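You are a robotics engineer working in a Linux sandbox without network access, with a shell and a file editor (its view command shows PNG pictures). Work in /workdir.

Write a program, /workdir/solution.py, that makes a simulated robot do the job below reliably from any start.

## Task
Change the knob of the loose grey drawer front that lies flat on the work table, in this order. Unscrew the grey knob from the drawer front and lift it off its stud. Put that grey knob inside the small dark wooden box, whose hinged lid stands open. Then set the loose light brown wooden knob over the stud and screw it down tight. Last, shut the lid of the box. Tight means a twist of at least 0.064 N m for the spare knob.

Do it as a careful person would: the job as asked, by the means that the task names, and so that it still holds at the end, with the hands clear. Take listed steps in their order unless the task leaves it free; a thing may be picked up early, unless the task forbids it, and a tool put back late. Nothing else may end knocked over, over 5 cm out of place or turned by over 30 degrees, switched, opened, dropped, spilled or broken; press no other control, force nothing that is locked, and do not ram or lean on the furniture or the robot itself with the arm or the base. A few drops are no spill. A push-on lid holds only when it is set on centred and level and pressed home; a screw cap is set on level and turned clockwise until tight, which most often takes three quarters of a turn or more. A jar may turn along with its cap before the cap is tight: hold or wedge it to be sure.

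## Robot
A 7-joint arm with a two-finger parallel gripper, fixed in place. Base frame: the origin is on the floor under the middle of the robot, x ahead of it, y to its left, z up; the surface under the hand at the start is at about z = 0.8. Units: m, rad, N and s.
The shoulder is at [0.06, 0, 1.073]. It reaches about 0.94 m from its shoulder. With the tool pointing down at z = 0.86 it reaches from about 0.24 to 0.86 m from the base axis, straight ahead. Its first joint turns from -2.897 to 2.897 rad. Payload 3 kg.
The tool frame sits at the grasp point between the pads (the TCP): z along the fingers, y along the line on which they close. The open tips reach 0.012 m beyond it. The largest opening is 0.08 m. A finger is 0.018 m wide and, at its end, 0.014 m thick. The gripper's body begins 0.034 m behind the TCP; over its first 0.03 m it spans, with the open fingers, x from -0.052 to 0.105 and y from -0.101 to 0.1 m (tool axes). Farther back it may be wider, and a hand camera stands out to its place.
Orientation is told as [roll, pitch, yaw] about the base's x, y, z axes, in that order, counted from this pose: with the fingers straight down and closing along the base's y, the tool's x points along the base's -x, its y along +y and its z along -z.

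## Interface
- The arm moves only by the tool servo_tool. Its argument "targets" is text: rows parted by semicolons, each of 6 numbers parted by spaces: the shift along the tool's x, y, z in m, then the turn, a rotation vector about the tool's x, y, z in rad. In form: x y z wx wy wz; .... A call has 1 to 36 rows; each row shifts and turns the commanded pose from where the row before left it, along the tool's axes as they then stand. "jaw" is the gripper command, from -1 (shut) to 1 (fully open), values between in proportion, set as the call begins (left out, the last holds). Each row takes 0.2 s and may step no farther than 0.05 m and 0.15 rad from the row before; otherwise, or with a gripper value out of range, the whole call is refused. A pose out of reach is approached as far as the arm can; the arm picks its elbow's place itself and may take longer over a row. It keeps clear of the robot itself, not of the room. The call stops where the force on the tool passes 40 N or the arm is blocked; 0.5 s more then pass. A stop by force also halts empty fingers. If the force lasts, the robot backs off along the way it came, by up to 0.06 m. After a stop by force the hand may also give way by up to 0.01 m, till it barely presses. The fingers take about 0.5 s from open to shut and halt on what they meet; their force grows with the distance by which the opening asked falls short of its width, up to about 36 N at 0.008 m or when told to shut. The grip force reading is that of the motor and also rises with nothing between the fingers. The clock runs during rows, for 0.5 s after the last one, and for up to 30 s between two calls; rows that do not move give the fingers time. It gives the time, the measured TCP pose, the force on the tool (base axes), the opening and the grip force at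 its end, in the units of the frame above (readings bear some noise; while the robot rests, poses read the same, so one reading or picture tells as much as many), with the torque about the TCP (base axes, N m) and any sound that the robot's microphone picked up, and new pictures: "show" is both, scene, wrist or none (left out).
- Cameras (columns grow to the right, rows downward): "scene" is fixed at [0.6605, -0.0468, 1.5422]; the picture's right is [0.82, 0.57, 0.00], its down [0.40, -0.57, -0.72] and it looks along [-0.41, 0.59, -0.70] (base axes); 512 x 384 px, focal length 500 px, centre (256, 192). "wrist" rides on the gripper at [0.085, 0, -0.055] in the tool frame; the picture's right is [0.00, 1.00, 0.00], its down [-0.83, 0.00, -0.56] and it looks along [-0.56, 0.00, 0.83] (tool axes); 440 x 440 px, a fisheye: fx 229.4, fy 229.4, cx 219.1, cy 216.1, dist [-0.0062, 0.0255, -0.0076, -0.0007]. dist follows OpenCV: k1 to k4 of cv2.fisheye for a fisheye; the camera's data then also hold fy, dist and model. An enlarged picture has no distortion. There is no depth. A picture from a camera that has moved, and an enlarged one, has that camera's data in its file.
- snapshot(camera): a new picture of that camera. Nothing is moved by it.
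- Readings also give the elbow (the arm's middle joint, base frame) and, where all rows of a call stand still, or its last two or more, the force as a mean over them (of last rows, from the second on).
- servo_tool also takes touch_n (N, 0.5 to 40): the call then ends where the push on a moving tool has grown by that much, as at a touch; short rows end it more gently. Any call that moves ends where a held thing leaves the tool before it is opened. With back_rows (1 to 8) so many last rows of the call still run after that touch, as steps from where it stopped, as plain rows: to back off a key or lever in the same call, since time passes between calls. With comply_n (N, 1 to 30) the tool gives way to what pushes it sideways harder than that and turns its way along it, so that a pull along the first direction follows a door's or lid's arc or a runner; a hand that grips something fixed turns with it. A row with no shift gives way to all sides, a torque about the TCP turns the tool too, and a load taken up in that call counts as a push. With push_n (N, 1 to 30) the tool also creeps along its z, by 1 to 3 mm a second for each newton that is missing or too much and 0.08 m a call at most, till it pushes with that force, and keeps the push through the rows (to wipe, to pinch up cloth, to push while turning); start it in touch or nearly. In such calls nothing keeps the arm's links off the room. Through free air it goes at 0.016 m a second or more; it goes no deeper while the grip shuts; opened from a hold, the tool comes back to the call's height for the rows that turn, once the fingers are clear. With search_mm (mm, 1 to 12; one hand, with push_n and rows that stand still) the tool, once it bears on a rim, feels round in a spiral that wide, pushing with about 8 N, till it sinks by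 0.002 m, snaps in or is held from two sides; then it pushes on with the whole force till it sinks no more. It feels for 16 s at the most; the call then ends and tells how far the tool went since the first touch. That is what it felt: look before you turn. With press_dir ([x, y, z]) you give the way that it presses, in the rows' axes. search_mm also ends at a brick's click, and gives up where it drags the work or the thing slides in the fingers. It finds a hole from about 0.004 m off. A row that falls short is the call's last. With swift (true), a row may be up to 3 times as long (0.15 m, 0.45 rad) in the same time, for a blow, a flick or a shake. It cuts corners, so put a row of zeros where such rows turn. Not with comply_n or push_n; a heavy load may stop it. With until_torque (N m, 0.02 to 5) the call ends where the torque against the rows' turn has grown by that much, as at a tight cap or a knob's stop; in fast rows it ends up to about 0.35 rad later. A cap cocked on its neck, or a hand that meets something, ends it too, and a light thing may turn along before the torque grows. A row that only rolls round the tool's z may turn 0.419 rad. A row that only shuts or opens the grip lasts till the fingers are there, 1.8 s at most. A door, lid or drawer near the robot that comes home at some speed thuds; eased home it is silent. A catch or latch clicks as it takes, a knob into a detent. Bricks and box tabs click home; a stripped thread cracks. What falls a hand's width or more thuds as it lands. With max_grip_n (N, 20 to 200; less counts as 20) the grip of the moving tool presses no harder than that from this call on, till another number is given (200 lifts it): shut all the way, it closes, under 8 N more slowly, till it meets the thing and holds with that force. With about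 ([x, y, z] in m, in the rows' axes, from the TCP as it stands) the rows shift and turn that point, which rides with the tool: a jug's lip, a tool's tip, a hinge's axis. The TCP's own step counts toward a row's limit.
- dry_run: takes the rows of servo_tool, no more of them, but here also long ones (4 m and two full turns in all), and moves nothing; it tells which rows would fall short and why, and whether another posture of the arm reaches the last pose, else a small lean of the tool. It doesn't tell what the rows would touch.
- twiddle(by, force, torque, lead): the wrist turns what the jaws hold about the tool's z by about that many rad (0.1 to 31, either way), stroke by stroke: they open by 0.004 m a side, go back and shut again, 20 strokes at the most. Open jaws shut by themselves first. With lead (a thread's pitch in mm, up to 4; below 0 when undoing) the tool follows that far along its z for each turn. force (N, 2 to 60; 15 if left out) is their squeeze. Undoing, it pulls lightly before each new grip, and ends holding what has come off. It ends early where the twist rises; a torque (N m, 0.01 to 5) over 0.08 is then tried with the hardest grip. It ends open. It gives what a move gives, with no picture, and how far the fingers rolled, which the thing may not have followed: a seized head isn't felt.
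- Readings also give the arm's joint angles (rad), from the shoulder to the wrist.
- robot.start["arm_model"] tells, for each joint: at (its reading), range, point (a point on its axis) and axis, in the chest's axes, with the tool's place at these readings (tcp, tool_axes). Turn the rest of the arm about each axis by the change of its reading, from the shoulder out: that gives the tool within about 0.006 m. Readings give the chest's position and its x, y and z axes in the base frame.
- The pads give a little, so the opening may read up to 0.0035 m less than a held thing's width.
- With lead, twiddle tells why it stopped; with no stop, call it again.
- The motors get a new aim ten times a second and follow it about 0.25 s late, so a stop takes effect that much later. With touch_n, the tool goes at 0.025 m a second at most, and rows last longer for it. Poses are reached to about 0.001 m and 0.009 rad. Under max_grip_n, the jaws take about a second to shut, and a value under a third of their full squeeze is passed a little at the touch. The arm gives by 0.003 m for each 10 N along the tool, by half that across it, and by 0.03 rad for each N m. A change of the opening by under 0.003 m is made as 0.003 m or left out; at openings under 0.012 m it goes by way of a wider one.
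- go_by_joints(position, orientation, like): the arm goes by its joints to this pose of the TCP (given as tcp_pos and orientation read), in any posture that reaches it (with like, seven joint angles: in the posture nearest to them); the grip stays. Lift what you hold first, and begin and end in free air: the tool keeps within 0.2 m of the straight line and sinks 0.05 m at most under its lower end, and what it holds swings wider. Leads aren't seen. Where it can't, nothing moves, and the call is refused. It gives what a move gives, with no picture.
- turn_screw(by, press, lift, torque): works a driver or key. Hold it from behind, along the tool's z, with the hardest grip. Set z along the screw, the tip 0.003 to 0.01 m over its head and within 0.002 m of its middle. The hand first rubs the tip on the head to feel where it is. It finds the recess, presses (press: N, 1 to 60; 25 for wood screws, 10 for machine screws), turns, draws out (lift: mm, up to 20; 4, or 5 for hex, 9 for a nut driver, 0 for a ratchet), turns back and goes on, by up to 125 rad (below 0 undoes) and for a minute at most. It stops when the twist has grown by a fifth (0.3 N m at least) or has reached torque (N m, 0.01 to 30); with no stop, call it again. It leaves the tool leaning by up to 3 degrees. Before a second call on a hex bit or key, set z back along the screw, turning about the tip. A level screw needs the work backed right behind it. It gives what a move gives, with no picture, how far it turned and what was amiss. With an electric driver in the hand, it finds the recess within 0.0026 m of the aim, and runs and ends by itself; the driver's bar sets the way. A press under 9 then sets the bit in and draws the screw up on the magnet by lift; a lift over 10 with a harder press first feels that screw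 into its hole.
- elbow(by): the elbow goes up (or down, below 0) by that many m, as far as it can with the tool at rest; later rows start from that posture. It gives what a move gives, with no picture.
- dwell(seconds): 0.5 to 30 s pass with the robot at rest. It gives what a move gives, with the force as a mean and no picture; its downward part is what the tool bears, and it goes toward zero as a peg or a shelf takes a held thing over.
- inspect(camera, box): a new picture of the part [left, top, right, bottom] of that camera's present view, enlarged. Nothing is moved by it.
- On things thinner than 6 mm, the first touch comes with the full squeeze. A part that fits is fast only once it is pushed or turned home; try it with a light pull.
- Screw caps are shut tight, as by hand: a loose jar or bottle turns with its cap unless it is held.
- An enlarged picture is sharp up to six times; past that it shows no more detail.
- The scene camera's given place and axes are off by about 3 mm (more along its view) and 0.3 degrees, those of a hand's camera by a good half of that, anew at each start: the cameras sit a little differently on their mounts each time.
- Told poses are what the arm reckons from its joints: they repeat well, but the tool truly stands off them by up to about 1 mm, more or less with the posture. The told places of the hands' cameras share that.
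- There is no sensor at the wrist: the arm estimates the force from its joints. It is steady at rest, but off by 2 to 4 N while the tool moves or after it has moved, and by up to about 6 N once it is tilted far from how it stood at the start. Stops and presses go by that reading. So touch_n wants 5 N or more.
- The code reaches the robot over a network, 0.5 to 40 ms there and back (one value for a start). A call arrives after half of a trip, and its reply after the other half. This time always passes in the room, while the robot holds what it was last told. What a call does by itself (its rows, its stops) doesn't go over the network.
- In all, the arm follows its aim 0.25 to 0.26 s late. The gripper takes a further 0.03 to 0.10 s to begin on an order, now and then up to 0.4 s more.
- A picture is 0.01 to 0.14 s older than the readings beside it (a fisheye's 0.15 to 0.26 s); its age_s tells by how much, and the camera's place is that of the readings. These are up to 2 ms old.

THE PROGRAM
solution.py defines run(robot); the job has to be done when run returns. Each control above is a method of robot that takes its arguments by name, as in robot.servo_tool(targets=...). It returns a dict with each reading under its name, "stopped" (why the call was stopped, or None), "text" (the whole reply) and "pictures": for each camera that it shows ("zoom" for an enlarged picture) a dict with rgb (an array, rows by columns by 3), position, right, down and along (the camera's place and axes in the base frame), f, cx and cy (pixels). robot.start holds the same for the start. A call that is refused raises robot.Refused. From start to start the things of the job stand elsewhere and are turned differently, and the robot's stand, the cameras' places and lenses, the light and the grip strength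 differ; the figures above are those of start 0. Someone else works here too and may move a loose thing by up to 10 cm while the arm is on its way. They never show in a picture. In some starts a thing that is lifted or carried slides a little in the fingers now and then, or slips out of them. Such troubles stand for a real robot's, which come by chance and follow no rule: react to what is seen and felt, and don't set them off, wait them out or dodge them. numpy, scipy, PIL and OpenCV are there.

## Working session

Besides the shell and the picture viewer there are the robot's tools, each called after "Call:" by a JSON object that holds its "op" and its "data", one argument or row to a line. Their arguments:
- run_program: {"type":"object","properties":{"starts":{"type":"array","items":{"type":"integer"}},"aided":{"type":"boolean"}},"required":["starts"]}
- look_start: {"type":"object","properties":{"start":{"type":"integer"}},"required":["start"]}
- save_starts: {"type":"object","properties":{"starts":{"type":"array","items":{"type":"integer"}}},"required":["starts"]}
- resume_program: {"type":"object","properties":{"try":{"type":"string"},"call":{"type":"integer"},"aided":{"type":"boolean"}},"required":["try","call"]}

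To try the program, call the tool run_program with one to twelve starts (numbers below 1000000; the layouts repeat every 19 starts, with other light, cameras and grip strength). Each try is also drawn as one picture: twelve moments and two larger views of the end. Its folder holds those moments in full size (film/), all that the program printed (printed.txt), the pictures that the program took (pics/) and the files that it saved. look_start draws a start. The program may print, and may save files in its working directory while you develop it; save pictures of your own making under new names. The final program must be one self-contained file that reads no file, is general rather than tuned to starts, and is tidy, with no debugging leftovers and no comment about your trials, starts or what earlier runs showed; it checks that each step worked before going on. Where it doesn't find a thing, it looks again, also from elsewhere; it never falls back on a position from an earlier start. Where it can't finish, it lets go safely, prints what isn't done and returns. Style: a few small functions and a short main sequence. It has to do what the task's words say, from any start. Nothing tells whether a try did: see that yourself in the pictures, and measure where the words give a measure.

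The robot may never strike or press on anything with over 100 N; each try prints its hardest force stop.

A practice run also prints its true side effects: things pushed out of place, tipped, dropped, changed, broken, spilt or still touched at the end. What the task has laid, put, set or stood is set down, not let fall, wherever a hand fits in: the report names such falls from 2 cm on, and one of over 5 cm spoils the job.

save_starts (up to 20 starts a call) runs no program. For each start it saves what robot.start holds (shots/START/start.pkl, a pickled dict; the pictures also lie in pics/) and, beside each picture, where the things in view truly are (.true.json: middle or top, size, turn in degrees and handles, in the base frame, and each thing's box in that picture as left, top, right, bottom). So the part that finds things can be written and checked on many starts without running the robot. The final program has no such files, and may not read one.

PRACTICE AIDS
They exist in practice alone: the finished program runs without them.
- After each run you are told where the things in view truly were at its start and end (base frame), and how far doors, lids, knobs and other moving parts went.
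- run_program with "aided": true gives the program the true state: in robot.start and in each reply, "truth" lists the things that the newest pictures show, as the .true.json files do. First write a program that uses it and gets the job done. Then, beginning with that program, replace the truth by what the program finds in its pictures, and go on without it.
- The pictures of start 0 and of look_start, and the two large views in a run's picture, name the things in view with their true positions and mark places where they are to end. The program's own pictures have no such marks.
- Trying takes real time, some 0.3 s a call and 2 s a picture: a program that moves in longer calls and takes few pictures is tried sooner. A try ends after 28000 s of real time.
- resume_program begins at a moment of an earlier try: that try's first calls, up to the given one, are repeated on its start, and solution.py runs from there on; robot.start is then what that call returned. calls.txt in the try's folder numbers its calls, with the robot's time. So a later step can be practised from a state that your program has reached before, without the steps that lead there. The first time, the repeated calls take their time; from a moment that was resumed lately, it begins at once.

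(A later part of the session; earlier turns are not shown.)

```bash
cd /workdir; cat src/e_steps.py
```

```text
# At the stud

def over_stud(cell, height):
    return at_height(cell.known[FRONT.name].place, height)


def sweep(cell):
    """The least and the greatest yaw of the widest stroke that there is room for."""
    place = over_stud(cell, PANEL + STEM)
    way = cell.safest([(0.05 * abs(middle) - 0.3 * half,
                        [leaning(place, easy_yaw(place) + middle + turn)
                         for turn in np.linspace(-half, half, 25)])
                       for half in (2.1, 1.05, 0.5)
                       for middle in np.linspace(-1, 1, 13) * (2.7 - half)])
    return way[0][3], way[-1][3]


def bare_stud(cell, stud=STUD):
    """The tip of the stud, or None if it is not to be seen from where the hand is."""
    tip = over_stud(cell, STUD_TIP)
    seen = locate(cell.zoom(tip, 0.025), stud, tip, reach=0.014)
    return seen.place if seen else None


def front_view(cell, yaw):
    """Go to where the drawer front is in full view, and find it afresh."""
    cell.go(leaning(over_stud(cell, 1.04), yaw))
    cell.find(FRONT)


def stud_is_bare(cell, yaw):
    front_view(cell, yaw)
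    cell.go(leaning(over_stud(cell, 0.905), yaw))
    return bare_stud(cell) is not None


def stroke(cell, start, end, **options):
    """Take a fresh grip on the knob on the stud and turn it; True if its torque ended that."""
    hand = cell.hand
    hand.open()
    hand.roll(hand.setting[3] - start)
    hand.move(leaning(over_stud(cell, PANEL + STEM + cell.gap), start))
    hand.grip()
    hand.rise(-PRESS)
    stopped = hand.roll(start - end, **options)
    cell.gap = np.clip(cell.gap - LEAD * (start - hand.setting[3]), 0, THREAD)
    return stopped


def on_thread(cell):
    """Raise the knob a little, and put it back unless it is seen to leave the drawer front."""
    hand, start = cell.hand, cell.hand.setting
    hand.rise(PRESS)
    before = cell.look()
    across = np.arange(-0.012, 0.013, 0.002)
    knob = start[:3] + lattice(across, across, np.arange(-0.02, 0.009, 0.002))
    face = cell.known[FRONT.name].apply(
        lattice(np.arange(-0.14, 0.14, 0.002), np.arange(-0.076, 0.077, 0.001), [PANEL - TABLE]))
    pixels = project(before, face) - (before['cx'], before['cy'])
    face = face[(pixels[:, 1] < 10) & (norm(pixels, axis=1) < 0.94 * before['f'])]  # in full view
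    hand.rise(LIFT)
    after = cell.look()
    front_came, knob_came = (came_along(before, after, points) for points in (face, knob))
    if front_came > 0.2:
        hand.rise(-LIFT)
    elif front_came < -0.2 and knob_came > 0.4:
        hand.rise(LIFT)
    else:
        hand.feel(start)
        hand.open()
        raise Mishap('the knob has slid in the fingers')
    return front_came > 0


def twist(cell, angle):
    """The torque that the knob stands against a slow turn from a fresh grip.

    The reading drifts while the arm moves, so it is taken from its drop as the fingers let go.
    """
    hand = cell.hand
    hand.open()
    hand.move(leaning(over_stud(cell, PANEL + STEM + cell.gap), hand.setting[3]))
    hand.grip(30)
    hand.roll(angle, pace=0.02)
    torque = hand.state['torque'][2]
    hand.open()
    return torque - hand.state['torque'][2]


def is_tight(cell):
    """Whether the knob stands two twists in a row, since a single reading can be far off.

    A stopped stroke recoils, so the first twist may do no more than make up for that.
    """
    firm = 2.5 * TIGHT
    return any(twist(cell, 0.13) > firm for _ in range(2)) and twist(cell, 0.07) > firm


# At the box

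def box_view(cell):
    """Go to where the open box is in full view, and find it afresh."""
    cell.go(at_box(cell.known[BOX.name], (-0.07, 0, 0.25)))
    return cell.find(BOX)


def bring_to_box(cell):
    """Carry the knob low to the box's opening, but look from above if the box has been moved."""
    box = cell.known[BOX.name]
    seen = locate(cell.look('scene'), BOX, box.place, reach=0.11)
    if not seen or norm(seen.place - box.place) < 0.02:
        cell.go(at_box(box, (0.03, 0, 0.135)))
        body = BOX._replace(shape=BOX.shape[:1], least=0.45, stances=[Pose(np.zeros(3), box.axes)])
        if box := locate(cell.look(), body, box.place, reach=0.01):
            return box
    box = box_view(cell)
    cell.go(at_box(box, (0.03, 0, 0.135)))
    return box


def lies_in_box(cell):
    box = box_view(cell)
    return locate(cell.zoom(box.place, 0.09), OLD_IN_BOX, box.place + 0.008 * UP, reach=0.05)


def lid_is_shut(cell):
    """Whether the lid's brass tab lies at the front of the box."""
    box = cell.known[BOX.name]
    cell.go(at_box(box, (-0.07, 0, 0.25)))
    tab = TAB._replace(stances=[Pose(np.zeros(3), box.axes)])
    return locate(cell.look(), tab, box.apply(on_lid((0.1075, 0, 0.005), 0)), reach=0.01)


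# Loose knobs

def knob_sightings(cell, thing):
    """Go over the survey's stations again and give the poses at which a knob may lie.

    The grey knob hardly stands out: on the drawer front it takes a nearer view, and elsewhere
    it is sought where something has changed since the survey.
    """
    if thing is OLD:
        front_view(cell, sweep(cell)[0])
    elif thing.name in cell.known:
        yield cell.known.pop(thing.name)
    front = cell.known[FRONT.name]
    panel = front.apply(lattice((-0.09, 0, 0.09), (-0.03, 0.03), [PANEL - TABLE]))
    if thing is OLD:
        yield from sightings(cell.zoom(front.place, 0.17), OLD_ON_FRONT, panel)
    for before in cell.survey[1:] + cell.survey[:1]:
        pic = cell.look_from(before['station'])
        if thing is OLD:
            spots = newcomers(pic, before, ground(front.place, 0.9, 0.01))
            yield from filter(None, [knob_near(cell, OLD, spot) for spot in spots])
        else:
            yield from sightings(pic, thing, np.vstack([ground(front.place, 0.8), panel]))


def level_at(cell, place):
    """The point on the drawer front or on the table that lies under a place."""
    inset = ((0.142, 0.075) - np.abs(cell.known[FRONT.name].local(place)[:2])).min()
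    return at_height(place, PANEL if inset > 0.022 else LEDGE if inset > 0 else TABLE)


def ground_under(knob):
    return knob.apply(np.vstack(KNOB))[:, 2].min()


def hold_on(knob):
    """Where to grasp a knob: by its head, with the fingertips clear of the ground."""
    return at_height(knob.place, max(knob.place[2] + 0.001, ground_under(knob) + 0.018))


def best_grasp(cell, knob):
    """A grasp across the knob's axis, and as nearly along it as there is room for."""
    options = []
    for cost, setting in attitudes(hold_on(knob)):
        axis = knob.axes[:, 2] @ tool_at(setting).axes
        cost += min(30 * axis[1] ** 2, 1.5) + 0.5 * tilt_of(-axis)
        cost += 4 * sum(norm((setting - other) * (20, 20, 20, 1, 2, 2)) < 0.7
                        for other in cell.blocked)
        options.append((cost, [setting, backed(setting, 0.06)]))
    return cell.safest(options)[0]


def knob_near(cell, thing, place):
    """The pose of the knob in a close view of a place, or None."""
    pic, level = cell.zoom(place, 0.055), level_at(cell, place)
    if thing is SPARE:
        return locate(pic, SPARE, level, reach=0.025)
    knob = locate(pic, OLD_ON_FRONT if level[2] > TABLE else OLD, level, reach=0.025)
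    return knob if knob and agreement(pic, SPARE, knob) < 0.38 else None


def close_look(cell, thing, knob):
    """Hover over a sighting and look, again if it lies otherwise; gives the knob and a grasp."""
    for seen_before in range(3):
        grasp, guess = best_grasp(cell, knob), knob
        if cell.risk(grasp) > 30:
            return None
        cell.go(backed(grasp, 0.06))
        knob = knob_near(cell, thing, guess.place)
        if not knob:
            cell.blocked.append(grasp)
            return (guess, grasp) if seen_before else None
        if tilt_of(knob.axes[:, 2], guess.axes[:, 2]) < 0.4:
            break
    return knob, np.r_[hold_on(knob), grasp[3:]]


def fetch(cell, thing):
    """Pick up a loose knob, trying the sightings in turn until a close look bears one out."""
    hand = cell.hand
    for sighting in knob_sightings(cell, thing):
        if sum(norm((sighting.place - place)[:2]) < 0.03 for place in cell.tried) < 2:
            cell.tried.append(sighting.place)
            if found := close_look(cell, thing, sighting):
                break
    else:
        cell.tried.clear()
        raise Mishap(f'the {thing.name} is not to be seen')
    knob, grasp = found
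    hand.move(backed(grasp, 0.04))
    if hand.feel(grasp) > 0.007:
        cell.blocked.append(grasp)
        raise Mishap('the hand met something')
    hand.grip(30)
    hand.carrying, cell.held = True, hand.pose.inverse().then(knob)
    cell.tried, cell.blocked = [], []
    hand.move(backed(grasp, 0.05), pace=0.012)


def set_aside(cell):
    """Put the knob in the hand down on the drawer front, as upright as there is room for."""
    hand, options = cell.hand, []
    for spot in cell.known[FRONT.name].apply(lattice((-0.07, 0.07), [0], [PANEL - TABLE])):
        for cost, setting in attitudes(spot):
            knob = tool_at(setting).then(cell.held)
            setting[:3] += spot - at_height(knob.place, ground_under(knob))
            options.append((cost + 2 * tilt_of(knob.axes[:, 2]),
                            [setting, setting + np.r_[0.04 * UP, 0, 0, 0]]))
    down, hover = cell.safest(options)
    cell.go(hover)
    hand.feel(down - np.r_[0.02 * UP, 0, 0, 0])
    hand.open()
    hand.move(backed(hand.setting, 0.06))


def touching_foot(cell):
    """Measure the pose of the spare knob's foot while it bears on the stud's tip."""
    tool = cell.hand.pose
    head = tool.then(cell.held)
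    pic = cell.zoom(head.place, 0.045)
    far_rim = project(pic, head.place + 0.012 * np.array(pic['down']))
    pic['tones'][int(far_rim[1]):] = np.nan     # it fades into the ground
    guess = Pose(at_height(head.apply(-STEM * UP), STUD_TIP), head.axes)
    starts = [guess.nudged(np.r_[0, 0, 0, tip * tool.axes[:, 1]]) for tip in (-0.15, 0, 0.15)]
    steps = np.diag([0.004, 0.004, 0, 0.12, 0.12, 0])[[0, 1, 3, 4]]
    for foot in fit(pic, HELD, starts, steps):
        cell.held = tool.inverse().then(Pose(foot.apply(STEM * UP), foot.axes))
        return foot
    raise Mishap('the wooden knob has slid in the fingers')


def upright(held, foot, spin):
    """The setting that holds the knob upright with its foot at a place."""
    axis = -held.axes[:, 2]
    level = Pose(held.place, rotation(np.cross(UP, axis) / np.sinc(tilt_of(axis) / np.pi)))
    return setting_of(Pose(foot + STEM * UP, turned(spin, np.pi)).then(level.inverse()), spin)


# The job

def survey(cell):
    """Find the things, and map whatever else stands on the table."""
    scene = cell.look('scene')
    everywhere = [(scene, ground(cell.hand.pose.place, 0.9))]
    front, box = (cell.find(thing, everywhere).place for thing in (FRONT, BOX))
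    first = direction(front - SHOULDER)
    apart = wrap(direction(box - SHOULDER) - first)
    cell.hand.open()
    cell.survey = pics = list(cell.overviews(first + apart * np.array([-0.4, 0.2, 0.8, 1.4])))
    cell.clutter = clutter([scene, *pics], (front + box) / 2)
    cell.find(FRONT, [(pics[1], ground(front, 0.21))])
    cell.find(BOX, [(pics[2], ground(box, 0.21))])
    cell.find(SPARE, [(pic, ground(front, 0.45)) for pic in pics[1:]])


def unscrew(cell):
    """Turn the old knob until it lifts off alone."""
    hand = cell.hand
    low, high = sweep(cell)
    if stud_is_bare(cell, low):
        return
    hand.creep(leaning(over_stud(cell, PANEL + STEM + cell.gap), low))
    hand.grip()
    hand.rise(-PRESS)
    for _ in range(int(150 / (high - low))):
        if cell.gap > 0.85 * THREAD and not on_thread(cell):
            hand.carrying, cell.held = True, Pose(np.zeros(3), turned(0, np.pi))
            return
        stroke(cell, low, high)
    raise Mishap('the grey knob turns without end')


def stow(cell):
    """Set the old knob down in the box."""
    hand = cell.hand
    if not hand.holding:
        if lies_in_box(cell):
            return
        fetch(cell, OLD)
    box = bring_to_box(cell)
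    hand.move(at_box(box, (0.013, 0, 0.135)))
    if hand.feel(at_box(box, (0.013, 0, 0.0435))) > 0.015:
        raise Mishap('the hand met something')
    hand.open(0.05)
    hand.move(at_box(box, (0.013, 0, 0.25)))
    if not lies_in_box(cell):
        raise Mishap('the grey knob is not in the box')


def calibrate(cell):
    """Learn how the hand camera sits on its mount by viewing the stud from four places."""
    hand, terms, seen = cell.hand, [], []
    if not stud_is_bare(cell, sweep(cell)[1]):
        raise Mishap('the stud is not bare')
    hover = over_stud(cell, 0.885)
    tours = [(0.01 * abs(turn), [leaning(hover + aside * heading(yaw), yaw)
                                 for yaw in easy_yaw(hover) + turn + np.array([1.2, -1.2])
                                 for aside in (0, 0.06)]) for turn in np.linspace(-1.5, 1.5, 11)]
    for setting in cell.safest(tours):
        cell.go(setting)
        tip = bare_stud(cell, SHADED_STUD)
        if tip is None:
            raise Mishap('the stud is not to be seen')
        ray = tip - hand.pose.apply(cell.mount.local(cell.lens['position']))
        terms.extend(np.c_[np.eye(2), np.c_[np.eye(2), -ray[:2] / ray[2]] @ hand.pose.axes])
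        seen.extend(tip[:2])
    solved = np.linalg.lstsq(terms, seen, rcond=None)[0]
    if np.abs(terms @ solved - seen).max() > 0.0012:
        raise Mishap('the views of the stud disagree')
    cell.bias += solved[2:]


def set_on_stud(cell, spin):
    """Lower the spare knob until it bears centred and upright on the stud; gives the stud's tip."""
    hand = cell.hand
    cell.go(upright(cell.held, over_stud(cell, STUD_TIP + 0.025), spin))
    tip = bare_stud(cell)
    if tip is None:
        front_view(cell, spin)
        raise Mishap('the stud is not where it was')
    for height in 0.012, 0.003, 0.003, 0.003:
        hand.move(upright(cell.held, tip + height * UP, spin), pace=0.008)
        if hand.feel(upright(cell.held, tip - 0.006 * UP, spin)) < 0.002:
            raise Mishap('the wooden knob missed the stud')
        foot = touching_foot(cell)
        if norm(foot.place - tip) < 0.001 and tilt_of(foot.axes[:, 2]) < 0.045:
            break
    return tip


def start_thread(cell):
    """Set the spare knob on the stud and turn it until the thread has caught."""
    hand = cell.hand
    fetch(cell, SPARE)
    if tilt_of(cell.held.axes[:, 2], -UP) > 0.35:
        raise Mishap('the wooden knob has to be stood up first')
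    tip, turn = over_stud(cell, STUD_TIP), np.linspace(0, -2, 19)
    spins = easy_yaw(tip) + np.linspace(-0.6, 2.6, 17)
    spin = cell.safest([(0.02 * (spin - spins[8]) ** 2,
                         [upright(cell.held, tip, yaw) for yaw in spin + turn])
                        for spin in spins])[0][3]
    tip = set_on_stud(cell, spin)
    hand.follow([upright(cell.held, tip - 0.002 * UP, yaw) for yaw in spin + turn])
    if not on_thread(cell):
        raise Mishap('the thread did not catch')
    hand.open()
    hand.move(backed(hand.setting, 0.04))


def knob_on_stud(cell, yaw):
    """Hover over the stud and measure the spare knob on it; False if it is not there."""
    cell.go(leaning(over_stud(cell, 0.905), yaw))
    foot = over_stud(cell, PANEL + 0.005)
    knob = locate(cell.zoom(foot + STEM * UP, 0.045), SPARE._replace(stances=RESTING[:1]), foot,
                  reach=0.016, depth=0.013)
    if knob:
        cell.known[FRONT.name] = cell.known[FRONT.name]._replace(place=at_height(knob.place, TABLE))
        cell.gap = knob.place[2] - PANEL - STEM
    return knob is not None


def screw_on(cell):
    """Screw the spare knob down until it stands a twist well over the one that is asked for."""
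    hand = cell.hand
    if hand.holding:
        set_aside(cell)
    low, high = sweep(cell)
    if stud_is_bare(cell, high) or not knob_on_stud(cell, high):
        start_thread(cell)
        low, high = sweep(cell)
        if not knob_on_stud(cell, high):
            raise Mishap('the wooden knob is not on the stud')
    hand.creep(leaning(over_stud(cell, PANEL + STEM + cell.gap), high))
    if not any(stroke(cell, high, low, pace=0.18, until_torque=0.18) and is_tight(cell)
               for _ in range(int(300 / (high - low)))):
        raise Mishap('the wooden knob turns without end')
    if not knob_on_stud(cell, hand.setting[3]) or cell.gap > 0.0012:
        raise Mishap('the wooden knob is not down on the drawer front')


def shut_lid(cell):
    """Take the lid by its tab and ease it down."""
    if lid_is_shut(cell):
        return
    if not lies_in_box(cell):
        stow(cell)
    hand, box = cell.hand, cell.known[BOX.name]
    arc = [at_box(box, on_lid((0.112, 0, 0.0065), angle) + 0.006 * UP)
           for angle in np.radians(np.r_[np.linspace(100, 10, 24), np.linspace(10, -1, 34)])]
    cell.go(backed(arc[0], 0.04))
    hand.creep(arc[0])
    hand.grip()
    hand.follow(arc[:24])
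    hand.follow(arc[24:], touch_n=6)
    hand.open()
    hand.move(raised(hand.setting, 1.05))
    if not lid_is_shut(cell):
        raise Mishap('the lid is still open')


def attempt(cell, step):
    """Do a step, backing off and starting over after each mishap; True if it got done."""
    for _ in range(ATTEMPTS):
        try:
            step(cell)
            return True
        except (Mishap, cell.robot.Refused) as mishap:
            print(f'{step.__name__}: {mishap}')
            with suppress(Mishap, cell.robot.Refused):
                cell.hand.back_off()
    return False


def let_go(cell):
    if cell.hand.holding:
        set_aside(cell)
    cell.hand.back_off()


def run(robot):
    cell = Cell(robot)
    steps = [survey, unscrew, stow, calibrate, screw_on, shut_lid]
    while steps and attempt(cell, steps[0]):
        steps.pop(0)
    if steps:
        attempt(cell, let_go)
        print('Not done:', ', '.join(step.__name__ for step in steps))
```

```bash
cd /workdir; cat src/d_hand.py; grep -n "def on_lid" -A12 src/*.py; grep -n "def at_box" -A8 src/*.py; grep -n "TAB\b" src/*.py
```

```text
# The robot

def row(start, goal):
    step = start.inverse().then(goal)
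    return np.r_[step.place, Rotation.from_matrix(step.axes).as_rotvec()]


class Hand:
    def __init__(self, robot):
        self.robot, self.state = robot, robot.start
        self.carrying, self.stuck = False, False

    @property
    def pose(self):
        axes = Rotation.from_euler('xyz', self.state['orientation']).as_matrix() @ turned(0, np.pi)
        return Pose(np.array(self.state['tcp_pos']), axes)

    @property
    def setting(self):
        bearing = direction(self.pose.place - SHOULDER)
        return setting_of(self.pose, bearing - self.state['joint angles'][6])

    @property
    def holding(self):
        return self.carrying and self.state['gripper_width'] > 0.012

    def run(self, rows, **options):
        """Run rows; True if they ended early at a touch or twist that the options watch for."""
        text = ';'.join(' '.join(f'{value:.5f}' for value in values) for values in rows)
        self.state = self.robot.servo_tool(targets=text, **options)
        stopped = self.state['stopped']
        if stopped and 'asked' not in stopped:
            raise Mishap(stopped)
        return bool(stopped)

    def follow(self, way, **options):
        """Pass through settings, or as far as a touch that the options watch for."""
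        for first in range(0, len(way), 35):
            poses = [self.pose, *map(tool_at, way[first:first + 35])]
            if self.run([*map(row, poses, poses[1:]), STILL], **options):
                return
            if norm(row(self.pose, poses[-1]) / np.repeat([0.02, 0.15], 3)) > 1:
                self.stuck = True
                raise Mishap('the arm fell short')

    def move(self, goal, pace=0.02):
        self.follow(between(self.setting, goal, pace=pace))

    def feel(self, goal):
        """Move slowly and stop at a touch; tells how far short of the goal that was."""
        self.follow(between(self.setting, goal, pace=0.004), touch_n=7)
        return norm(goal[:3] - self.pose.place)

    def creep(self, goal):
        if self.feel(goal) > 0.004:
            raise Mishap('the hand met something')

    def rise(self, height):
        self.run([np.r_[height / 2 * self.pose.axes[2], 0, 0, 0]] * 2 + [STILL])

    def roll(self, angle, pace=0.4, **options):
        """Turn clockwise, as seen from above."""
        count = int(abs(angle) / pace) + 1
        return self.run([np.r_[np.zeros(5), angle / count]] * count, **options)

    def open(self, width=0.056):
        self.carrying = False
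        self.run([STILL], jaw=width / 0.04 - 1)

    def grip(self, force=20):
        self.run([STILL], jaw=-1, max_grip_n=force)
        if not 0.012 < self.state['gripper_width'] < 0.045:
            raise Mishap('the fingers missed their hold')

    def back_off(self):
        """Let go of all but a knob that is being carried, and draw back."""
        self.run([STILL] * 3)
        if not self.holding:
            self.open()
        with suppress(Mishap):
            self.move(raised(self.setting, 0.9))
        if self.stuck:
            self.unwind()

    def unwind(self):
        """Rise as far as the arm will go, and return by the joints to the first posture."""
        with suppress(Mishap):
            self.move(np.r_[at_height(self.pose.place, 1.15), self.setting[3:]])
        home, self.stuck = self.robot.start, False
        self.state = self.robot.go_by_joints(
            position=home['tcp_pos'], orientation=home['orientation'], like=home['joint angles'])


class Cell:
    """What is known about the table: it finds things and keeps the hand clear of them."""

    def __init__(self, robot):
        self.robot, self.hand = robot, Hand(robot)
        self.known, self.clutter = {}, np.zeros((0, 3))
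        self.bias = np.zeros(3)         # of the hand camera's told place, in tool axes
        self.gap = 0.0                  # between the drawer front and the knob on its stud
        self.survey = []                # the overview pictures from before the work
        self.tried = []                 # places where a knob was sought in vain
        self.blocked = []               # grasps at which something was in the way or hid the knob
        self.lots = np.random.default_rng(0)
        self.held = None                # the pose of a fetched knob, in tool axes
        self.lens, self.mount = robot.start['pictures']['wrist'], self.hand.pose

    def look(self, camera='wrist', box=None):
        if box:
            pic = self.robot.inspect(camera=camera, box=box)['pictures']['zoom']
        else:
            pic = self.robot.snapshot(camera=camera)['pictures'][camera]
        shift = self.hand.pose.axes @ self.bias * (camera == 'wrist')
        return dict(pic, tones=tones(pic), position=np.array(pic['position']) - shift)

    def zoom(self, place, radius):
        place = self.mount.apply(self.hand.pose.local(place))
        half = max(37, self.lens['f'] * radius / norm(place - self.lens['position']))
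        middle = project(self.lens, place).clip(half, len(self.lens['rgb']) - half)
        return self.look(box=[int(edge) for edge in (*(middle - half), *(middle + half))])

    def look_from(self, station):
        self.go(station)
        return dict(self.look(), station=station)

    def overviews(self, bearings):
        """Pictures from high above: of the near part of the table, then of its far part."""
        for radius, lean, order in (0.62, 0, 1), (0.77, -0.4, -1):
            for bearing in bearings[::order]:
                place = at_height(SHOULDER + radius * heading(bearing), 1.25)
                yield self.look_from(leaning(place, bearing + np.pi, lean))

    def views(self, centre):
        """Pictures in which to seek a thing, each with the spots at which to seek it."""
        yield self.look(), ground(centre, 0.21)
        yield self.look('scene'), ground(centre, 0.9)
        for pic in self.overviews(direction(centre - SHOULDER) + np.array([0, -0.4, 0.4])):
            yield pic, ground(centre, 0.6)

    def find(self, thing, views=()):
        """Look where the thing was, then all over the scene, then from other places."""
        last = self.known.get(thing.name, self.hand.pose)
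        for pic, spots in chain(views, self.views(last.place)):
            for pose in sightings(pic, thing, spots):
                self.known[thing.name] = pose
                return pose
        raise Mishap(f'the {thing.name} is not to be seen')

    def risk(self, setting):
        """Zero with room to spare, 2 when things get tight and 20 when the hand may touch."""
        tool = tool_at(setting)
        want = [(0.03 - gap(tool, self.clutter, 4)) / 0.02,
                (TABLE + 0.015 - tool.apply(CORNERS)[:, 2].min()) / 0.008,
                (abs(norm(wrist(tool).place - SHOULDER) - 0.448) - 0.258) / 0.008,
                (abs(setting[3] - easy_yaw(tool.place)) - 2.68) / 0.06]
        for thing, top, margin in OBSTACLES:
            if thing.name in self.known:
                want.append(2 - 2 * gap(tool, self.known[thing.name].apply(top)) / margin)
        want = np.maximum(want, 0)
        return (want ** 2 + want ** 4).sum()

    def safest(self, options):
        """Of the options, given as (cost, settings), the settings with the least cost and risk.

        Near ties are drawn by lot, so that a second attempt sees things from another side.
        """
        least, choice = np.inf, None
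        options = [(cost + self.lots.uniform(0, 0.025), way) for cost, way in options]
        for cost, way in sorted(options, key=lambda option: option[0]):
            if cost >= least:
                break
            risks = list(takewhile(lambda risk: cost + risk < least, map(self.risk, way)))
            if len(risks) == len(way) and cost + max(risks) + np.mean(risks) < least:
                least, choice = cost + max(risks) + np.mean(risks), way
        return choice

    def go(self, goal):
        """Back off, cross over low, if need be by a detour, and come in to the goal."""
        start, options, pace = self.hand.setting, [], 0.02 if self.hand.holding else 0.035
        across = np.r_[heading(direction(goal - start) + np.pi / 2), 0, 0, 0]
        for height, aside in lattice(np.arange(0.895, 1.2, 0.03), np.linspace(-0.24, 0.24, 7)):
            for up, down in product(lifts(start, height), lifts(goal, height)):
                out, back = up + aside * across, down + aside * across
                for corner in out, np.r_[out[:3], back[3:]], np.r_[back[:3], out[3:]]:
                    way = between(start, up, out, corner, back, down, goal, pace=pace)
                    options.append((height + 0.03 * pace * len(way) + 0.2 * abs(aside), way))
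        way = self.safest(options)
        if max(map(self.risk, way)) > max(self.risk(start), self.risk(goal)) + 12:
            raise Mishap('there is no safe way')
        self.hand.follow(way)
        self.hand.move(goal)


src/a_head.py:111:def on_lid(points, angle):
src/a_head.py-112-    """Box coordinates of points given from the hinge of a lid that is open by angle."""
src/a_head.py-113-    return Pose(np.array([-0.051, 0, RIM]), turned(0, -angle)).apply(points)
src/a_head.py-114-
src/a_head.py-115-
src/a_head.py-116-def all_round(step, stop=360, height=0.0, tip=0.0):
src/a_head.py-117-    return [Pose(height * UP, turned(yaw, tip)) for yaw in np.radians(np.arange(0, stop, step))]
src/a_head.py-118-
src/a_head.py-119-
src/a_head.py-120-KNOB = [part - STEM * UP for part in (
src/a_head.py-121-    lathe((11.5, 0), (8.1, 9.5)), lathe((8.1, 9.5), (9, 14.5)),
src/a_head.py-122-    lathe((9, 14.5), (17.5, 21.2), (18.2, 26.4), (18, 28.9), (15.2, 32.2), (13.7, 33.3), (5, 35)))]
src/a_head.py-123-RESTING = [Pose(STEM * UP), Pose(0.009 * UP, turned(0, np.pi)),
src/c_plan.py:59:def at_box(box, point):
src/c_plan.py-60-    """A setting at a point in box coordinates, with the hand's back towards the lid."""
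src/c_plan.py-61-    return leaning(box.apply(point), wrap(direction(-box.axes[:, 0]), easy_yaw(box.place)))
src/c_plan.py-62-
src/c_plan.py-63-
src/c_plan.py-64-def between(*stations, pace=0.035):
src/c_plan.py-65-    """Settings along straight legs, close enough to each other to be rows."""
src/c_plan.py-66-    way = []
src/c_plan.py-67-    for start, goal in zip(stations, stations[1:]):
src/a_head.py:137:TAB = Thing('tab', [lattice((-0.0075, 0.0075), (-0.015, 0.015), (0, 0.003))], (0.8, 2, 0), 0.45, [])
src/e_steps.py:130:    tab = TAB._replace(stances=[Pose(np.zeros(3), box.axes)])
```

```bash
cd /workdir; for r in runs/038_start4*; do echo == $r; sed -n '/===== shut_lid/,$p' $r/log.txt | grep -A4 "jaw': -1" | cut -c1-230 ; done; cat runs/038_start400/calls.txt | sed -n '515,520p' | cut -c1-1500
```

```text
== runs/038_start400
516 t924 n1 {'jaw': -1, 'max_grip_n': 20} [0.4733, 0.4517, 0.9899] [0.006, -0.002, -2.527] F [-0.93, 0.26, 0.41] M T 0.06 w 0.0298 q7 -2.878  
517 t929 n25  [0.5805, 0.5278, 0.9186] [-0.003, -0.002, -2.525] F [-0.3, 1.0, 0.4]  T 0.09 w 0.0046 q7 -2.897 ['heard: thud'] stopped in row 23: the held thing left the tool; the commanded pose is now the measured one
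## shut_lid: stopped in row 23: the held thing left the tool; the commanded pose is now the measured one
518 t930 n3  [0.5806, 0.5279, 0.9188] [-0.002, 0.0, -2.527] F [-0.32, 1.18, 0.87] M T 0.09 w 0.0 q7 -2.897  
519 t932 n1 {'jaw': 0.3999999999999999} [0.5806, 0.5279, 0.9188] [-0.002, 0.0, -2.525] F [-0.39, 1.1, 0.92] M T 0.1 w 0.0557 q7 -2.897  
== runs/038_start401
488 t1039 n1 {'jaw': -1, 'max_grip_n': 20} [0.4308, 0.4231, 0.9895] [-0.004, 0.002, -1.709] F [-0.49, 1.17, 0.78] M T 0.12 w 0.0297 q7 -3.447  
489 t1045 n25  [0.4486, 0.5573, 0.9066] [-0.002, -0.002, -1.703] F [-0.8, 0.9, 0.1]  T 0.17 w 0.03 q7 -3.234  
490 t1052 n35 {'touch_n': 6} [0.4492, 0.5591, 0.8877] [0.007, -0.004, -1.705] F [-1.2, -0.5, 1.9]  T 0.12 w 0.03 q7 -3.217  stopped in row 34: the force on the tool changed by as much as was asked; the commanded pose now lies on t
491 t1053 n1 {'jaw': 0.3999999999999999} [0.4492, 0.5591, 0.8876] [0.007, -0.004, -1.705] F [-1.39, -0.9, 2.02] M T 0.11 w 0.0559 q7 -3.217  
492 t1056 n11  [0.4486, 0.5589, 1.0509] [0.007, -0.002, -1.705] F [-0.8, -0.4, -3.6]  T -0.05 w 0.0559 q7 -3.309  
== runs/038_start402
462 t883 n1 {'jaw': -1, 'max_grip_n': 20} [0.4876, 0.4762, 0.9894] [-0.003, 0.0, 0.861] F [-0.34, -1.73, 2.83] M T 0.03 w 0.0297 q7 0.145  
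463 t889 n25  [0.3976, 0.3746, 0.9074] [-0.003, 0.0, 0.857] F [0.5, -1.3, 0.9]  T -0.09 w 0.03 q7 0.091  
464 t895 n35 {'touch_n': 6} [0.3963, 0.372, 0.8902] [-0.005, 0.003, 0.859] F [-0.2, -0.8, 1.4]  T -0.07 w 0.0297 q7 0.117  stopped in row 31: the force on the tool changed by as much as was asked; the commanded pose now lies on th
465 t896 n1 {'jaw': 0.3999999999999999} [0.3964, 0.372, 0.8897] [0.0, -0.004, 0.859] F [0.21, -0.86, 1.93] M T 0.04 w 0.0557 q7 0.11  
466 t899 n11  [0.3958, 0.3718, 1.0504] [0.0, -0.004, 0.859] F [0.7, -0.1, 0.4]  T -0.12 w 0.0557 q7 -0.093  
== runs/038_start403
460 t875 n1 {'jaw': -1, 'max_grip_n': 20} [0.5147, 0.3801, 0.991] [0.003, -0.002, -0.349] F [0.83, 0.91, 0.62] M T -0.03 w 0.03 q7 0.695  
461 t881 n25  [0.3877, 0.4257, 0.9064] [0.002, 0.0, -0.34] F [-0.8, 0.6, 1.8]  T 0.09 w 0.0298 q7 0.834  
462 t888 n35 {'touch_n': 6} [0.3859, 0.4265, 0.8898] [0.0, 0.0, -0.342] F [0.0, -1.8, 1.5]  T 0.06 w 0.0298 q7 0.817  stopped in row 32: the force on the tool changed by as much as was asked; the commanded pose now lies on the row
463 t889 n1 {'jaw': 0.3999999999999999} [0.3859, 0.4265, 0.8897] [0.0, 0.0, -0.342] F [0.28, -1.87, 1.19] M T 0.03 w 0.0557 q7 0.817  
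464 t892 n11  [0.3856, 0.4262, 1.05] [0.0, -0.002, -0.342] F [0.2, -1.6, 0.4]  T 0.01 w 0.0557 q7 1.052  
== runs/038_start404
669 t1201 n1 {'jaw': -1, 'max_grip_n': 20} [0.4979, 0.4169, 0.9886] [-0.002, -0.002, -1.679] F [2.7, -0.75, 1.81] M T 0.32 w 0.0299 q7 -3.409  
670 t1206 n25  [0.5132, 0.5512, 0.9079] [0.0, -0.004, -1.688] F [0.3, 0.2, 0.5]  T 0.37 w 0.0299 q7 -3.307  
671 t1213 n35 {'touch_n': 6} [0.5129, 0.5523, 0.8892] [0.0, 0.005, -1.688] F [4.2, -0.2, 1.2]  T 0.23 w 0.0299 q7 -3.3  stopped in row 32: the force on the tool changed by as much as was asked; the commanded pose now lies on the r
672 t1214 n1 {'jaw': 0.3999999999999999} [0.5129, 0.5523, 0.8892] [0.0, 0.005, -1.69] F [4.12, -0.62, 0.96] M T 0.26 w 0.0558 q7 -3.3  
673 t1217 n11  [0.5134, 0.551, 1.0503] [0.0, 0.003, -1.69] F [5.2, -2.3, -2.3]  T 0.26 w 0.0558 q7 -3.381  
== runs/038_start405
680 t1158 n1 {'jaw': -1, 'max_grip_n': 20} [0.4529, 0.5508, 0.9899] [0.0, -0.002, -2.937] F [-0.5, 0.75, 0.1] M T 0.23 w 0.0296 q7 -2.239  
681 t1163 n25  [0.585, 0.5768, 0.9063] [0.005, 0.002, -2.941] F [1.1, -0.9, 0.4]  T 0.16 w 0.03 q7 -2.374  
682 t1171 n35 {'touch_n': 6} [0.5874, 0.5787, 0.8878] [-0.005, -0.002, -2.939] F [-0.5, 0.7, 5.2]  T 0.2 w 0.03 q7 -2.381  
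683 t1172 n1 {'jaw': 0.3999999999999999} [0.5873, 0.5784, 0.8855] [-0.005, -0.002, -2.941] F [-0.81, 0.11, 2.43] M T 0.15 w 0.0559 q7 -2.379  
684 t1175 n11  [0.5879, 0.5784, 1.0504] [-0.005, -0.002, -2.941] F [-0.5, -0.3, 0.5]  T 0.06 w 0.0559 q7 -2.44  
== runs/038_start406
432 t809 n1 {'jaw': -1, 'max_grip_n': 20} [0.6325, -0.0718, 0.9908] [0.0, -0.005, -0.18] F [-0.01, -1.46, 0.63] M T -0.05 w 0.0299 q7 -0.113  
433 t814 n25  [0.4984, -0.0495, 0.9069] [-0.007, -0.002, -0.171] F [0.0, -1.3, 0.5]  T -0.05 w 0.0299 q7 0.108  
434 t822 n35 {'touch_n': 6} [0.4972, -0.0479, 0.8883] [0.002, 0.003, -0.174] F [1.5, -1.9, 0.1]  T -0.03 w 0.0299 q7 0.026  stopped in row 33: the force on the tool changed by as much as was asked; the commanded pose now lies on t
435 t822 n1 {'jaw': 0.3999999999999999} [0.4972, -0.0479, 0.8883] [0.002, 0.003, -0.174] F [1.7, -2.24, -0.11] M T 0.01 w 0.0557 q7 0.026  
436 t825 n11  [0.4969, -0.0483, 1.0501] [0.0, 0.003, -0.174] F [0.4, -2.7, -1.7]  T 0.01 w 0.0557 q7 0.305  
== runs/038_start407
536 t975 n1 {'jaw': -1, 'max_grip_n': 20} [0.4264, 0.311, 0.9911] [0.0, 0.0, -1.119] F [1.73, 1.77, -1.34] M T 0.14 w 0.0298 q7 1.822  
537 t980 n25  [0.3668, 0.4321, 0.9065] [0.0, -0.002, -1.119] F [2.7, -0.5, -1.8]  T 0.11 w 0.0299 q7 2.075  
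538 t988 n35 {'touch_n': 6} [0.3658, 0.4345, 0.8883] [0.0, 0.0, -1.119] F [1.9, 0.2, 0.1]  T -0.07 w 0.0298 q7 2.08  stopped in row 33: the force on the tool changed by as much as was asked; the commanded pose now lies on the row'
539 t989 n1 {'jaw': 0.3999999999999999} [0.3658, 0.4345, 0.8883] [0.0, 0.0, -1.119] F [1.74, 0.16, 0.14] M T 0.08 w 0.0558 q7 2.08  
540 t991 n11  [0.3659, 0.434, 1.05] [-0.002, -0.002, -1.119] F [1.7, 0.1, -0.3]  T 0.0 w 0.0558 q7 2.075  
== runs/038_start408
640 t1058 n1 {'jaw': -1, 'max_grip_n': 20} [0.5406, 0.4536, 0.9898] [-0.002, 0.004, 0.25] F [2.2, 0.62, -2.17] M T 0.02 w 0.0296 q7 0.393  
641 t1064 n25  [0.4095, 0.4203, 0.9066] [0.0, 0.0, 0.251] F [-0.1, 1.0, -0.4]  T 0.23 w 0.03 q7 0.525  
642 t1071 n35 {'touch_n': 6} [0.4072, 0.4197, 0.8886] [0.0, 0.002, 0.251] F [2.1, -0.7, -0.7]  T 0.05 w 0.0296 q7 0.515  stopped in row 34: the force on the tool changed by as much as was asked; the commanded pose now lies on the 
643 t1072 n1 {'jaw': 0.3999999999999999} [0.4072, 0.4197, 0.8886] [0.0, 0.002, 0.251] F [2.13, -0.52, -0.96] M T 0.01 w 0.0559 q7 0.515  
644 t1074 n11  [0.4069, 0.4189, 1.0501] [0.0, 0.002, 0.251] F [1.4, 0.1, -1.4]  T -0.03 w 0.0559 q7 0.625  
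== runs/038_start409
451 t861 n1 {'jaw': -1, 'max_grip_n': 20} [0.3226, 0.3327, 0.9913] [-0.002, 0.002, -2.557] F [0.48, 1.39, 0.1] M T 0.11 w 0.0298 q7 -3.094  
452 t866 n25  [0.4353, 0.4077, 0.9062] [-0.004, -0.005, -2.557] F [2.1, 1.7, -0.5]  T 0.29 w 0.0298 q7 -2.639  
453 t873 n35 {'touch_n': 6} [0.4381, 0.408, 0.8894] [0.002, 0.0, -2.559] F [0.4, 0.9, 0.8]  T 0.08 w 0.0298 q7 -2.606  stopped in row 30: the force on the tool changed by as much as was asked; the commanded pose now lies on the ro
454 t874 n1 {'jaw': 0.3999999999999999} [0.4381, 0.408, 0.8893] [0.002, 0.0, -2.559] F [0.73, 0.41, 0.61] M T 0.07 w 0.0558 q7 -2.606  
455 t877 n11  [0.438, 0.4081, 1.0505] [0.002, 0.0, -2.559] F [0.0, 0.7, -0.8]  T 0.07 w 0.0558 q7 -2.848  
== runs/038_start410
461 t864 n1 {'jaw': -1, 'max_grip_n': 20} [0.5745, 0.3461, 0.9913] [0.002, 0.002, -1.073] F [-0.82, -0.61, 2.1] M T 0.09 w 0.0296 q7 1.524  
462 t870 n25  [0.5091, 0.4636, 0.9056] [0.002, -0.005, -1.074] F [0.5, -1.8, 1.3]  T 0.27 w 0.03 q7 1.689  
463 t877 n35 {'touch_n': 6} [0.5074, 0.4664, 0.8888] [-0.005, 0.002, -1.068] F [-0.3, -1.0, 1.5]  T -0.12 w 0.0296 q7 1.676  stopped in row 34: the force on the tool changed by as much as was asked; the commanded pose now lies on 
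464 t878 n1 {'jaw': 0.3999999999999999} [0.5074, 0.4664, 0.8888] [-0.005, 0.002, -1.068] F [0.35, -0.72, 0.64] M T -0.06 w 0.0559 q7 1.677  
465 t881 n11  [0.5086, 0.4665, 1.0502] [-0.005, 0.002, -1.068] F [-0.6, -1.3, 1.3]  T 0.02 w 0.0559 q7 1.761  
== runs/038_start411
591 t1010 n1 {'jaw': -1, 'max_grip_n': 20} [0.4066, 0.3323, 0.9905] [0.003, -0.005, -2.896] F [-0.54, -1.63, 1.09] M T 0.0 w 0.0298 q7 -2.655  
592 t1015 n25  [0.5323, 0.3655, 0.9213] [0.0, -0.002, -2.887] F [0.3, 1.0, 1.1]  T 0.14 w 0.0111 q7 -2.648 ['heard: thud'] stopped in row 23: the held thing left the tool; the commanded pose is now the measured one
## shut_lid: stopped in row 23: the held thing left the tool; the commanded pose is now the measured one
593 t1016 n3  [0.5326, 0.3655, 0.9209] [0.0, -0.003, -2.887] F [0.36, 0.76, 1.19] M T 0.17 w 0.0 q7 -2.648  
594 t1017 n1 {'jaw': 0.3999999999999999} [0.5326, 0.3655, 0.9209] [0.0, -0.003, -2.887] F [0.35, 0.76, 1.2] M T 0.16 w 0.0564 q7 -2.648  
515 922.1 s servo_tool
516 924.3 s servo_tool
517 929.4 s servo_tool
518 930.5 s servo_tool
519 931.6 s servo_tool
520 932.5 s servo_tool
```

```bash
cd /workdir; cat dev/build.sh; ls dev; cat dev/resume.py 2>/dev/null | head -50; ls runs/038_start400 runs/038_start400/pics | head -80; grep -n "##" runs/038_start4*/log.txt | cut -c1-200
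```

```text
#!/bin/bash
cd /workdir; cat src/[a-z]_*.py > solution.py
for f in "$@"; do cat dev/$f.py >> solution.py; done
python3 -c "import ast;ast.parse(open('solution.py').read())"; wc -l solution.py
base.py
build.sh
col.py
e1.py
e2.py
e3.py
e4.py
e5.py
e6.py
e7.py
e8.py
exp.py
hand.py
hm.py
lg.sh
lifttest.py
marg.py
meas.py
mont.py
ms.py
o1.py
o10.py
o11.py
o12.py
o13.py
o14.py
o15.py
o16.py
o17.py
o18.py
o19.py
o2.py
o20.py
o21.py
o22.py
o23.py
o24.py
o25.py
o26.py
o27.py
o28.py
o29.py
o3.py
o30.py
o31.py
o32.py
o33.py
o34.py
o4.py
o5.py
o6.py
o7.py
o8.py
o9.py
off.py
probe.py
prof.py
q1.py
quick.py
reach.py
resume.py
s1.py
see0.py
short.py
sub.py
t1.py
t2.py
torture.py


def run(robot):
    cell = Cell(Proxy(robot))
    P = [pickle.load(open(f'/workdir/runs/{RUN}/p{k:02d}.pkl', 'rb')) for k in [*range(1, 10), LAST]]
    for p in P: p['tones'] = tones(p)
    for i, p in enumerate(P[1:9]):
        b = direction(np.array(p['tcp']) - SHOULDER); p['station'] = leaning(np.array(p['tcp']), b + np.pi, -.4 * (i > 3))
    cell.survey = P[1:9]; cell.known = {k: Pose(*v) for k, v in P[9]['known'].items()}; cell.bias = P[9]['bias']
    cell.clutter = clutter(P[:9], (cell.known[FRONT.name].place + cell.known[BOX.name].place) / 2)
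    try:
        for s in STEPS: attempt(cell, globals()[s])
    except Exception: log(traceback.format_exc()); raise
runs/038_start400:
calls.txt
film
film.png
log.txt
p01.pkl
p02.pkl
p03.pkl
p04.pkl
p05.pkl
p06.pkl
p07.pkl
p08.pkl
p09.pkl
p10.pkl
p11.pkl
p12.pkl
p13.pkl
p14.pkl
p15.pkl
p16.pkl
p17.pkl
p18.pkl
p19.pkl
p20.pkl
p21.pkl
p22.pkl
p23.pkl
p24.pkl
p25.pkl
p26.pkl
p27.pkl
p28.pkl
p29.pkl
p30.pkl
p31.pkl
p32.pkl
p33.pkl
p34.pkl
p35.pkl
p36.pkl
p37.pkl
p38.pkl
p39.pkl
p40.pkl
p41.pkl
p42.pkl
p43.pkl
p44.pkl
pics
printed.txt
solution.py

runs/038_start400/pics:
000_scene.json
000_scene.png
000_wrist.json
000_wrist.png
001_scene.json
001_scene.png
008_wrist.json
008_wrist.png
012_wrist.json
012_wrist.png
015_wrist.json
015_wrist.png
019_wrist.json
019_wrist.png
022_wrist.json
022_wrist.png
026_wrist.json
026_wrist.png
030_wrist.json
030_wrist.png
033_wrist.json
033_wrist.png
038_wrist.json
038_wrist.png
042_zoom.json
042_zoom.png
runs/038_start400/log.txt:625:## shut_lid: stopped in row 23: the held thing left the tool; the commanded pose is now the measured one
runs/038_start404/log.txt:201:## unscrew: the knob has slid in the fingers
runs/038_start405/log.txt:312:## screw_on: the wooden knob has to be stood up first
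runs/038_start405/log.txt:322:## screw_on: the arm fell short
runs/038_start411/log.txt:713:## shut_lid: stopped in row 23: the held thing left the tool; the commanded pose is now the measured one
```

```bash
cd /workdir; grep -n -B14 -A10 "fell short" runs/038_start405/log.txt | cut -c1-240; cat dev/probe.py
```

```text
308-238 t450 n4  [0.4148, 0.6981, 0.8575] [0.0, 0.698, 2.92] F [-0.2, -0.1, 1.0]  T 0.09 w 0.0496 q7 -1.285  
309-239 t453 n12 {'touch_n': 7} [0.4404, 0.6921, 0.8268] [0.0, 0.707, 2.92] F [-1.7, -0.9, 1.7]  T 0.25 w 0.0496 q7 -1.288  
310-240 t455 n1 {'jaw': -1, 'max_grip_n': 30} [0.4403, 0.6921, 0.8269] [0.0, 0.707, 2.92] F [-1.68, -0.74, 1.73] M T 0.23 w 0.0348 q7 -1.288  
311-241 t457 n7  [0.4084, 0.6996, 0.8657] [-0.003, 0.699, 2.918] F [0.9, -0.4, 1.0]  T 0.07 w 0.0348 q7 -1.281  
312-## screw_on: the wooden knob has to be stood up first
313-242 t458 n3  [0.4085, 0.6995, 0.8657] [-0.001, 0.699, 2.918] F [0.83, -0.39, 1.02] M T 0.06 w 0.0348 q7 -1.281  
314-243 t459 n5  [0.3798, 0.7061, 0.8999] [-0.001, 0.699, 2.918] F [0.8, 0.4, 1.3]  T 0.16 w 0.0348 q7 -1.278  
315-   plan 2 risk 0.00 top 0.894 to [ 0.3   0.61  0.89  1.74 -0.69 -0.12] 0.0s
316-   plan 15 risk 0.00 top 0.900 to [ 0.3   0.61  0.89  1.74 -0.69 -0.12] 0.1s
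317-244 t463 n16  [0.2996, 0.6078, 0.8944] [0.002, 0.7, 1.742] F [-3.4, -0.8, 1.5]  T 0.22 w 0.0348 q7 -0.449  
318-245 t464 n3  [0.3008, 0.6087, 0.8945] [0.002, 0.698, 1.75] F [-2.6, -1.3, 1.8]  T 0.2 w 0.0348 q7 -0.457  
319-246 t468 n18 {'touch_n': 7} [0.2998, 0.608, 0.8541] [0.002, 0.698, 1.75] F [-2.8, -0.7, 3.4]  T 0.4 w 0.0348 q7 -0.436  stopped in row 14: the force on the tool changed by as much as was asked; the commanded pose now lies on the row's l
320-247 t469 n1 {'jaw': 0.3999999999999999} [0.2998, 0.608, 0.854] [0.002, 0.698, 1.75] F [-2.6, -0.35, 2.67] M T 0.4 w 0.0555 q7 -0.436  
321-248 t470 n5  [0.2955, 0.6303, 0.8815] [0.0, 0.698, 1.745] F [-2.5, 0.2, 1.7]  T 0.29 w 0.0555 q7 -0.487  
322:## screw_on: the arm fell short
323-249 t471 n3  [0.2953, 0.6301, 0.8816] [0.0, 0.7, 1.744] F [-3.02, 0.42, 1.54] M T 0.33 w 0.0555 q7 -0.485  
324-250 t472 n1 {'jaw': 0.3999999999999999} [0.2953, 0.6301, 0.8815] [0.0, 0.7, 1.744] F [-3.03, 0.43, 1.55] M T 0.34 w 0.0555 q7 -0.485  
325-251 t473 n4  [0.2943, 0.6305, 0.8824] [-0.001, 0.7, 1.744] F [-2.4, -0.1, 1.2]  T 0.35 w 0.0555 q7 -0.485  
326-252 t474 n16  [0.2935, 0.6283, 0.9301] [-0.002, 0.698, 1.744] F [-1.9, -0.8, 2.1]  T 0.13 w 0.0555 q7 -0.525  
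327-   JOINTS t: 477.9
328-tcp_pos: [0.3142, 0.2355, 1.2135]
329-orientation: [0.0, 0.005, -0.001]
330-contact_force: [-1.3, 1.6, 0.5]
331-torque: [-0.05, -0.14, 0.08]
332-gripper_width: 0.0555


# ---- practice only
import builtins, pickle, time, re, traceback
np.set_printoptions(precision=2, suppress=True, linewidth=200)
LOG = open('log.txt', 'w')
def log(*a): builtins.print(*a, file=LOG, flush=True)
def print(*a): builtins.print(*a); log('##', *a)
TR = {}
class Proxy:
    def __init__(s, r):
        s.r, s.start, s.Refused, s.n, s.k, s.last = r, r.start, r.Refused, 0, 0, r.start; s.note(r.start)
    def note(s, r):
        for t in r.get('truth', []):
            o = TR.get(t['name'])
            if 'chip' in t['name']: continue
            if o and 'knob' not in t['name'] and norm(np.subtract(o['centre'], t['centre'])) > .006 or o and norm(np.subtract(o['centre'], t['centre'])) > .02:
                log('   MOVED', t['name'], o['centre'], o.get('yaw'), '->', t['centre'], t.get('yaw'), t.get('tilt'), t.get('now'))
            TR[t['name']] = t
    def servo_tool(s, **k):
        s.n += 1; r = s.last = s.r.servo_tool(**k); n = k.pop('targets').count(';') + 1
        log(f"{s.n:3d} t{r['t']:.0f} n{n}", k or '', r['tcp_pos'], r['orientation'], 'F', r.get('mean force') or r['contact_force'], 'M' if r.get('mean force') else '', 'T', r['torque'][2], 'w', r['gripper_width'], 'q7', r['joint angles'][6], re.findall('heard.*', r['text']) or '', r['stopped'] or '')
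        return r
    def go_by_joints(s, **k):
        s.n += 1; r = s.last = s.r.go_by_joints(**k); log('   JOINTS', r['text']); return r
    def keep(s, r, cam):
        s.n += 1; s.note(r); s.k += 1; p = list(r['pictures'].values())[0]
        pickle.dump(dict(p, truth=dict(TR), tcp=s.last['tcp_pos'], ori=s.last['orientation'], bias=CELL.bias.copy(), known={k: tuple(v) for k, v in CELL.known.items()}), open(f'p{s.k:02d}.pkl', 'wb'))
        log(f'{s.n:3d} pic p{s.k:02d} {cam}'); return r
    def snapshot(s, **k): return s.keep(s.r.snapshot(**k), k['camera'])
    def inspect(s, **k): return s.keep(s.r.inspect(**k), 'zoom')
NAMES = {'drawer front': 'spare drawer front', 'box': 'keepsake box', 'grey knob': 'wooden knob', 'wooden knob': 'spare knob', 'stud': 'spare drawer front', 'tab': ''}
def fit(pic, thing, poses, steps, _f=fit):
    seen = []
    global agreement
    a0 = agreement
    def agreement(p, t, q): v = a0(p, t, q); seen.append((v, q)); return v
    try: out = _f(pic, thing, poses, steps)
    finally: agreement = a0
    seen = best(seen, 99); e = ''
    if seen:
        v, q = seen[0]; other = max([0] + [a for a, p in seen if norm(p.place - q.place) > .03 or thing.name == 'box' and p.axes[:, 0] @ q.axes[:, 0] < .95])
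        e = f'{v:.2f}/{other:.2f}'
        t = TR.get(NAMES[thing.name])
        if t:
            c = np.array(t['centre']); m = q.apply(.0175 * UP) if thing is HELD else q.apply(-.0085 * UP) if thing.shape is KNOB else np.r_[q.place[:2], c[2]]
            e += ' err %.1f %.1f %.1f' % tuple((m - c) * 1000)
        if 'knob' in thing.name: e += f" tilt {np.degrees(tilt_of(q.axes[:, 2])):.0f}/{t and t.get('tilt')}"
    name = {'grey knob': 'inbox' if thing is OLD_IN_BOX else 'old', 'wooden knob': 'held' if thing is HELD else 'spare', 'drawer front': 'front'}.get(thing.name, thing.name)
    log('   see', name, 'OK' if out else 'NONE', e)
    return out
def twist(hand, a, _f=twist):
    v = _f(hand, a); log(f'   twist {v:.2f}'); return v
def safest(s, options, _f=Cell.safest):
    t0 = time.process_time(); way = _f(s, options); r = [s.risk(x) for x in way]
    log('   plan', len(way), f'risk {max(r):.2f} top {max(x[2] for x in way):.3f}', 'to', way[-1], f'{time.process_time() - t0:.1f}s'); return way
Cell.safest = safest
def attempt(cell, step, _f=attempt):
    global CELL
    CELL = cell; log('=====', step.__name__, 'bias', cell.bias * 1000); return _f(cell, step)
def run(robot, _f=run):
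    try: _f(Proxy(robot))
    except Exception: log(traceback.format_exc()); raise
def came_along(*a, _f=came_along):
    v = _f(*a); log(f'   came {v:.2f}'); return v
ATTEMPTS = 6
def is_tight(cell, _f=is_tight):
    v = _f(cell)
    if v:
        cell.look(); f, k = TR['spare drawer front'], TR['spare knob']; log('   yaws', f['yaw'], k['yaw'], k['centre'][2], round(cell.gap, 4))
    return v
```

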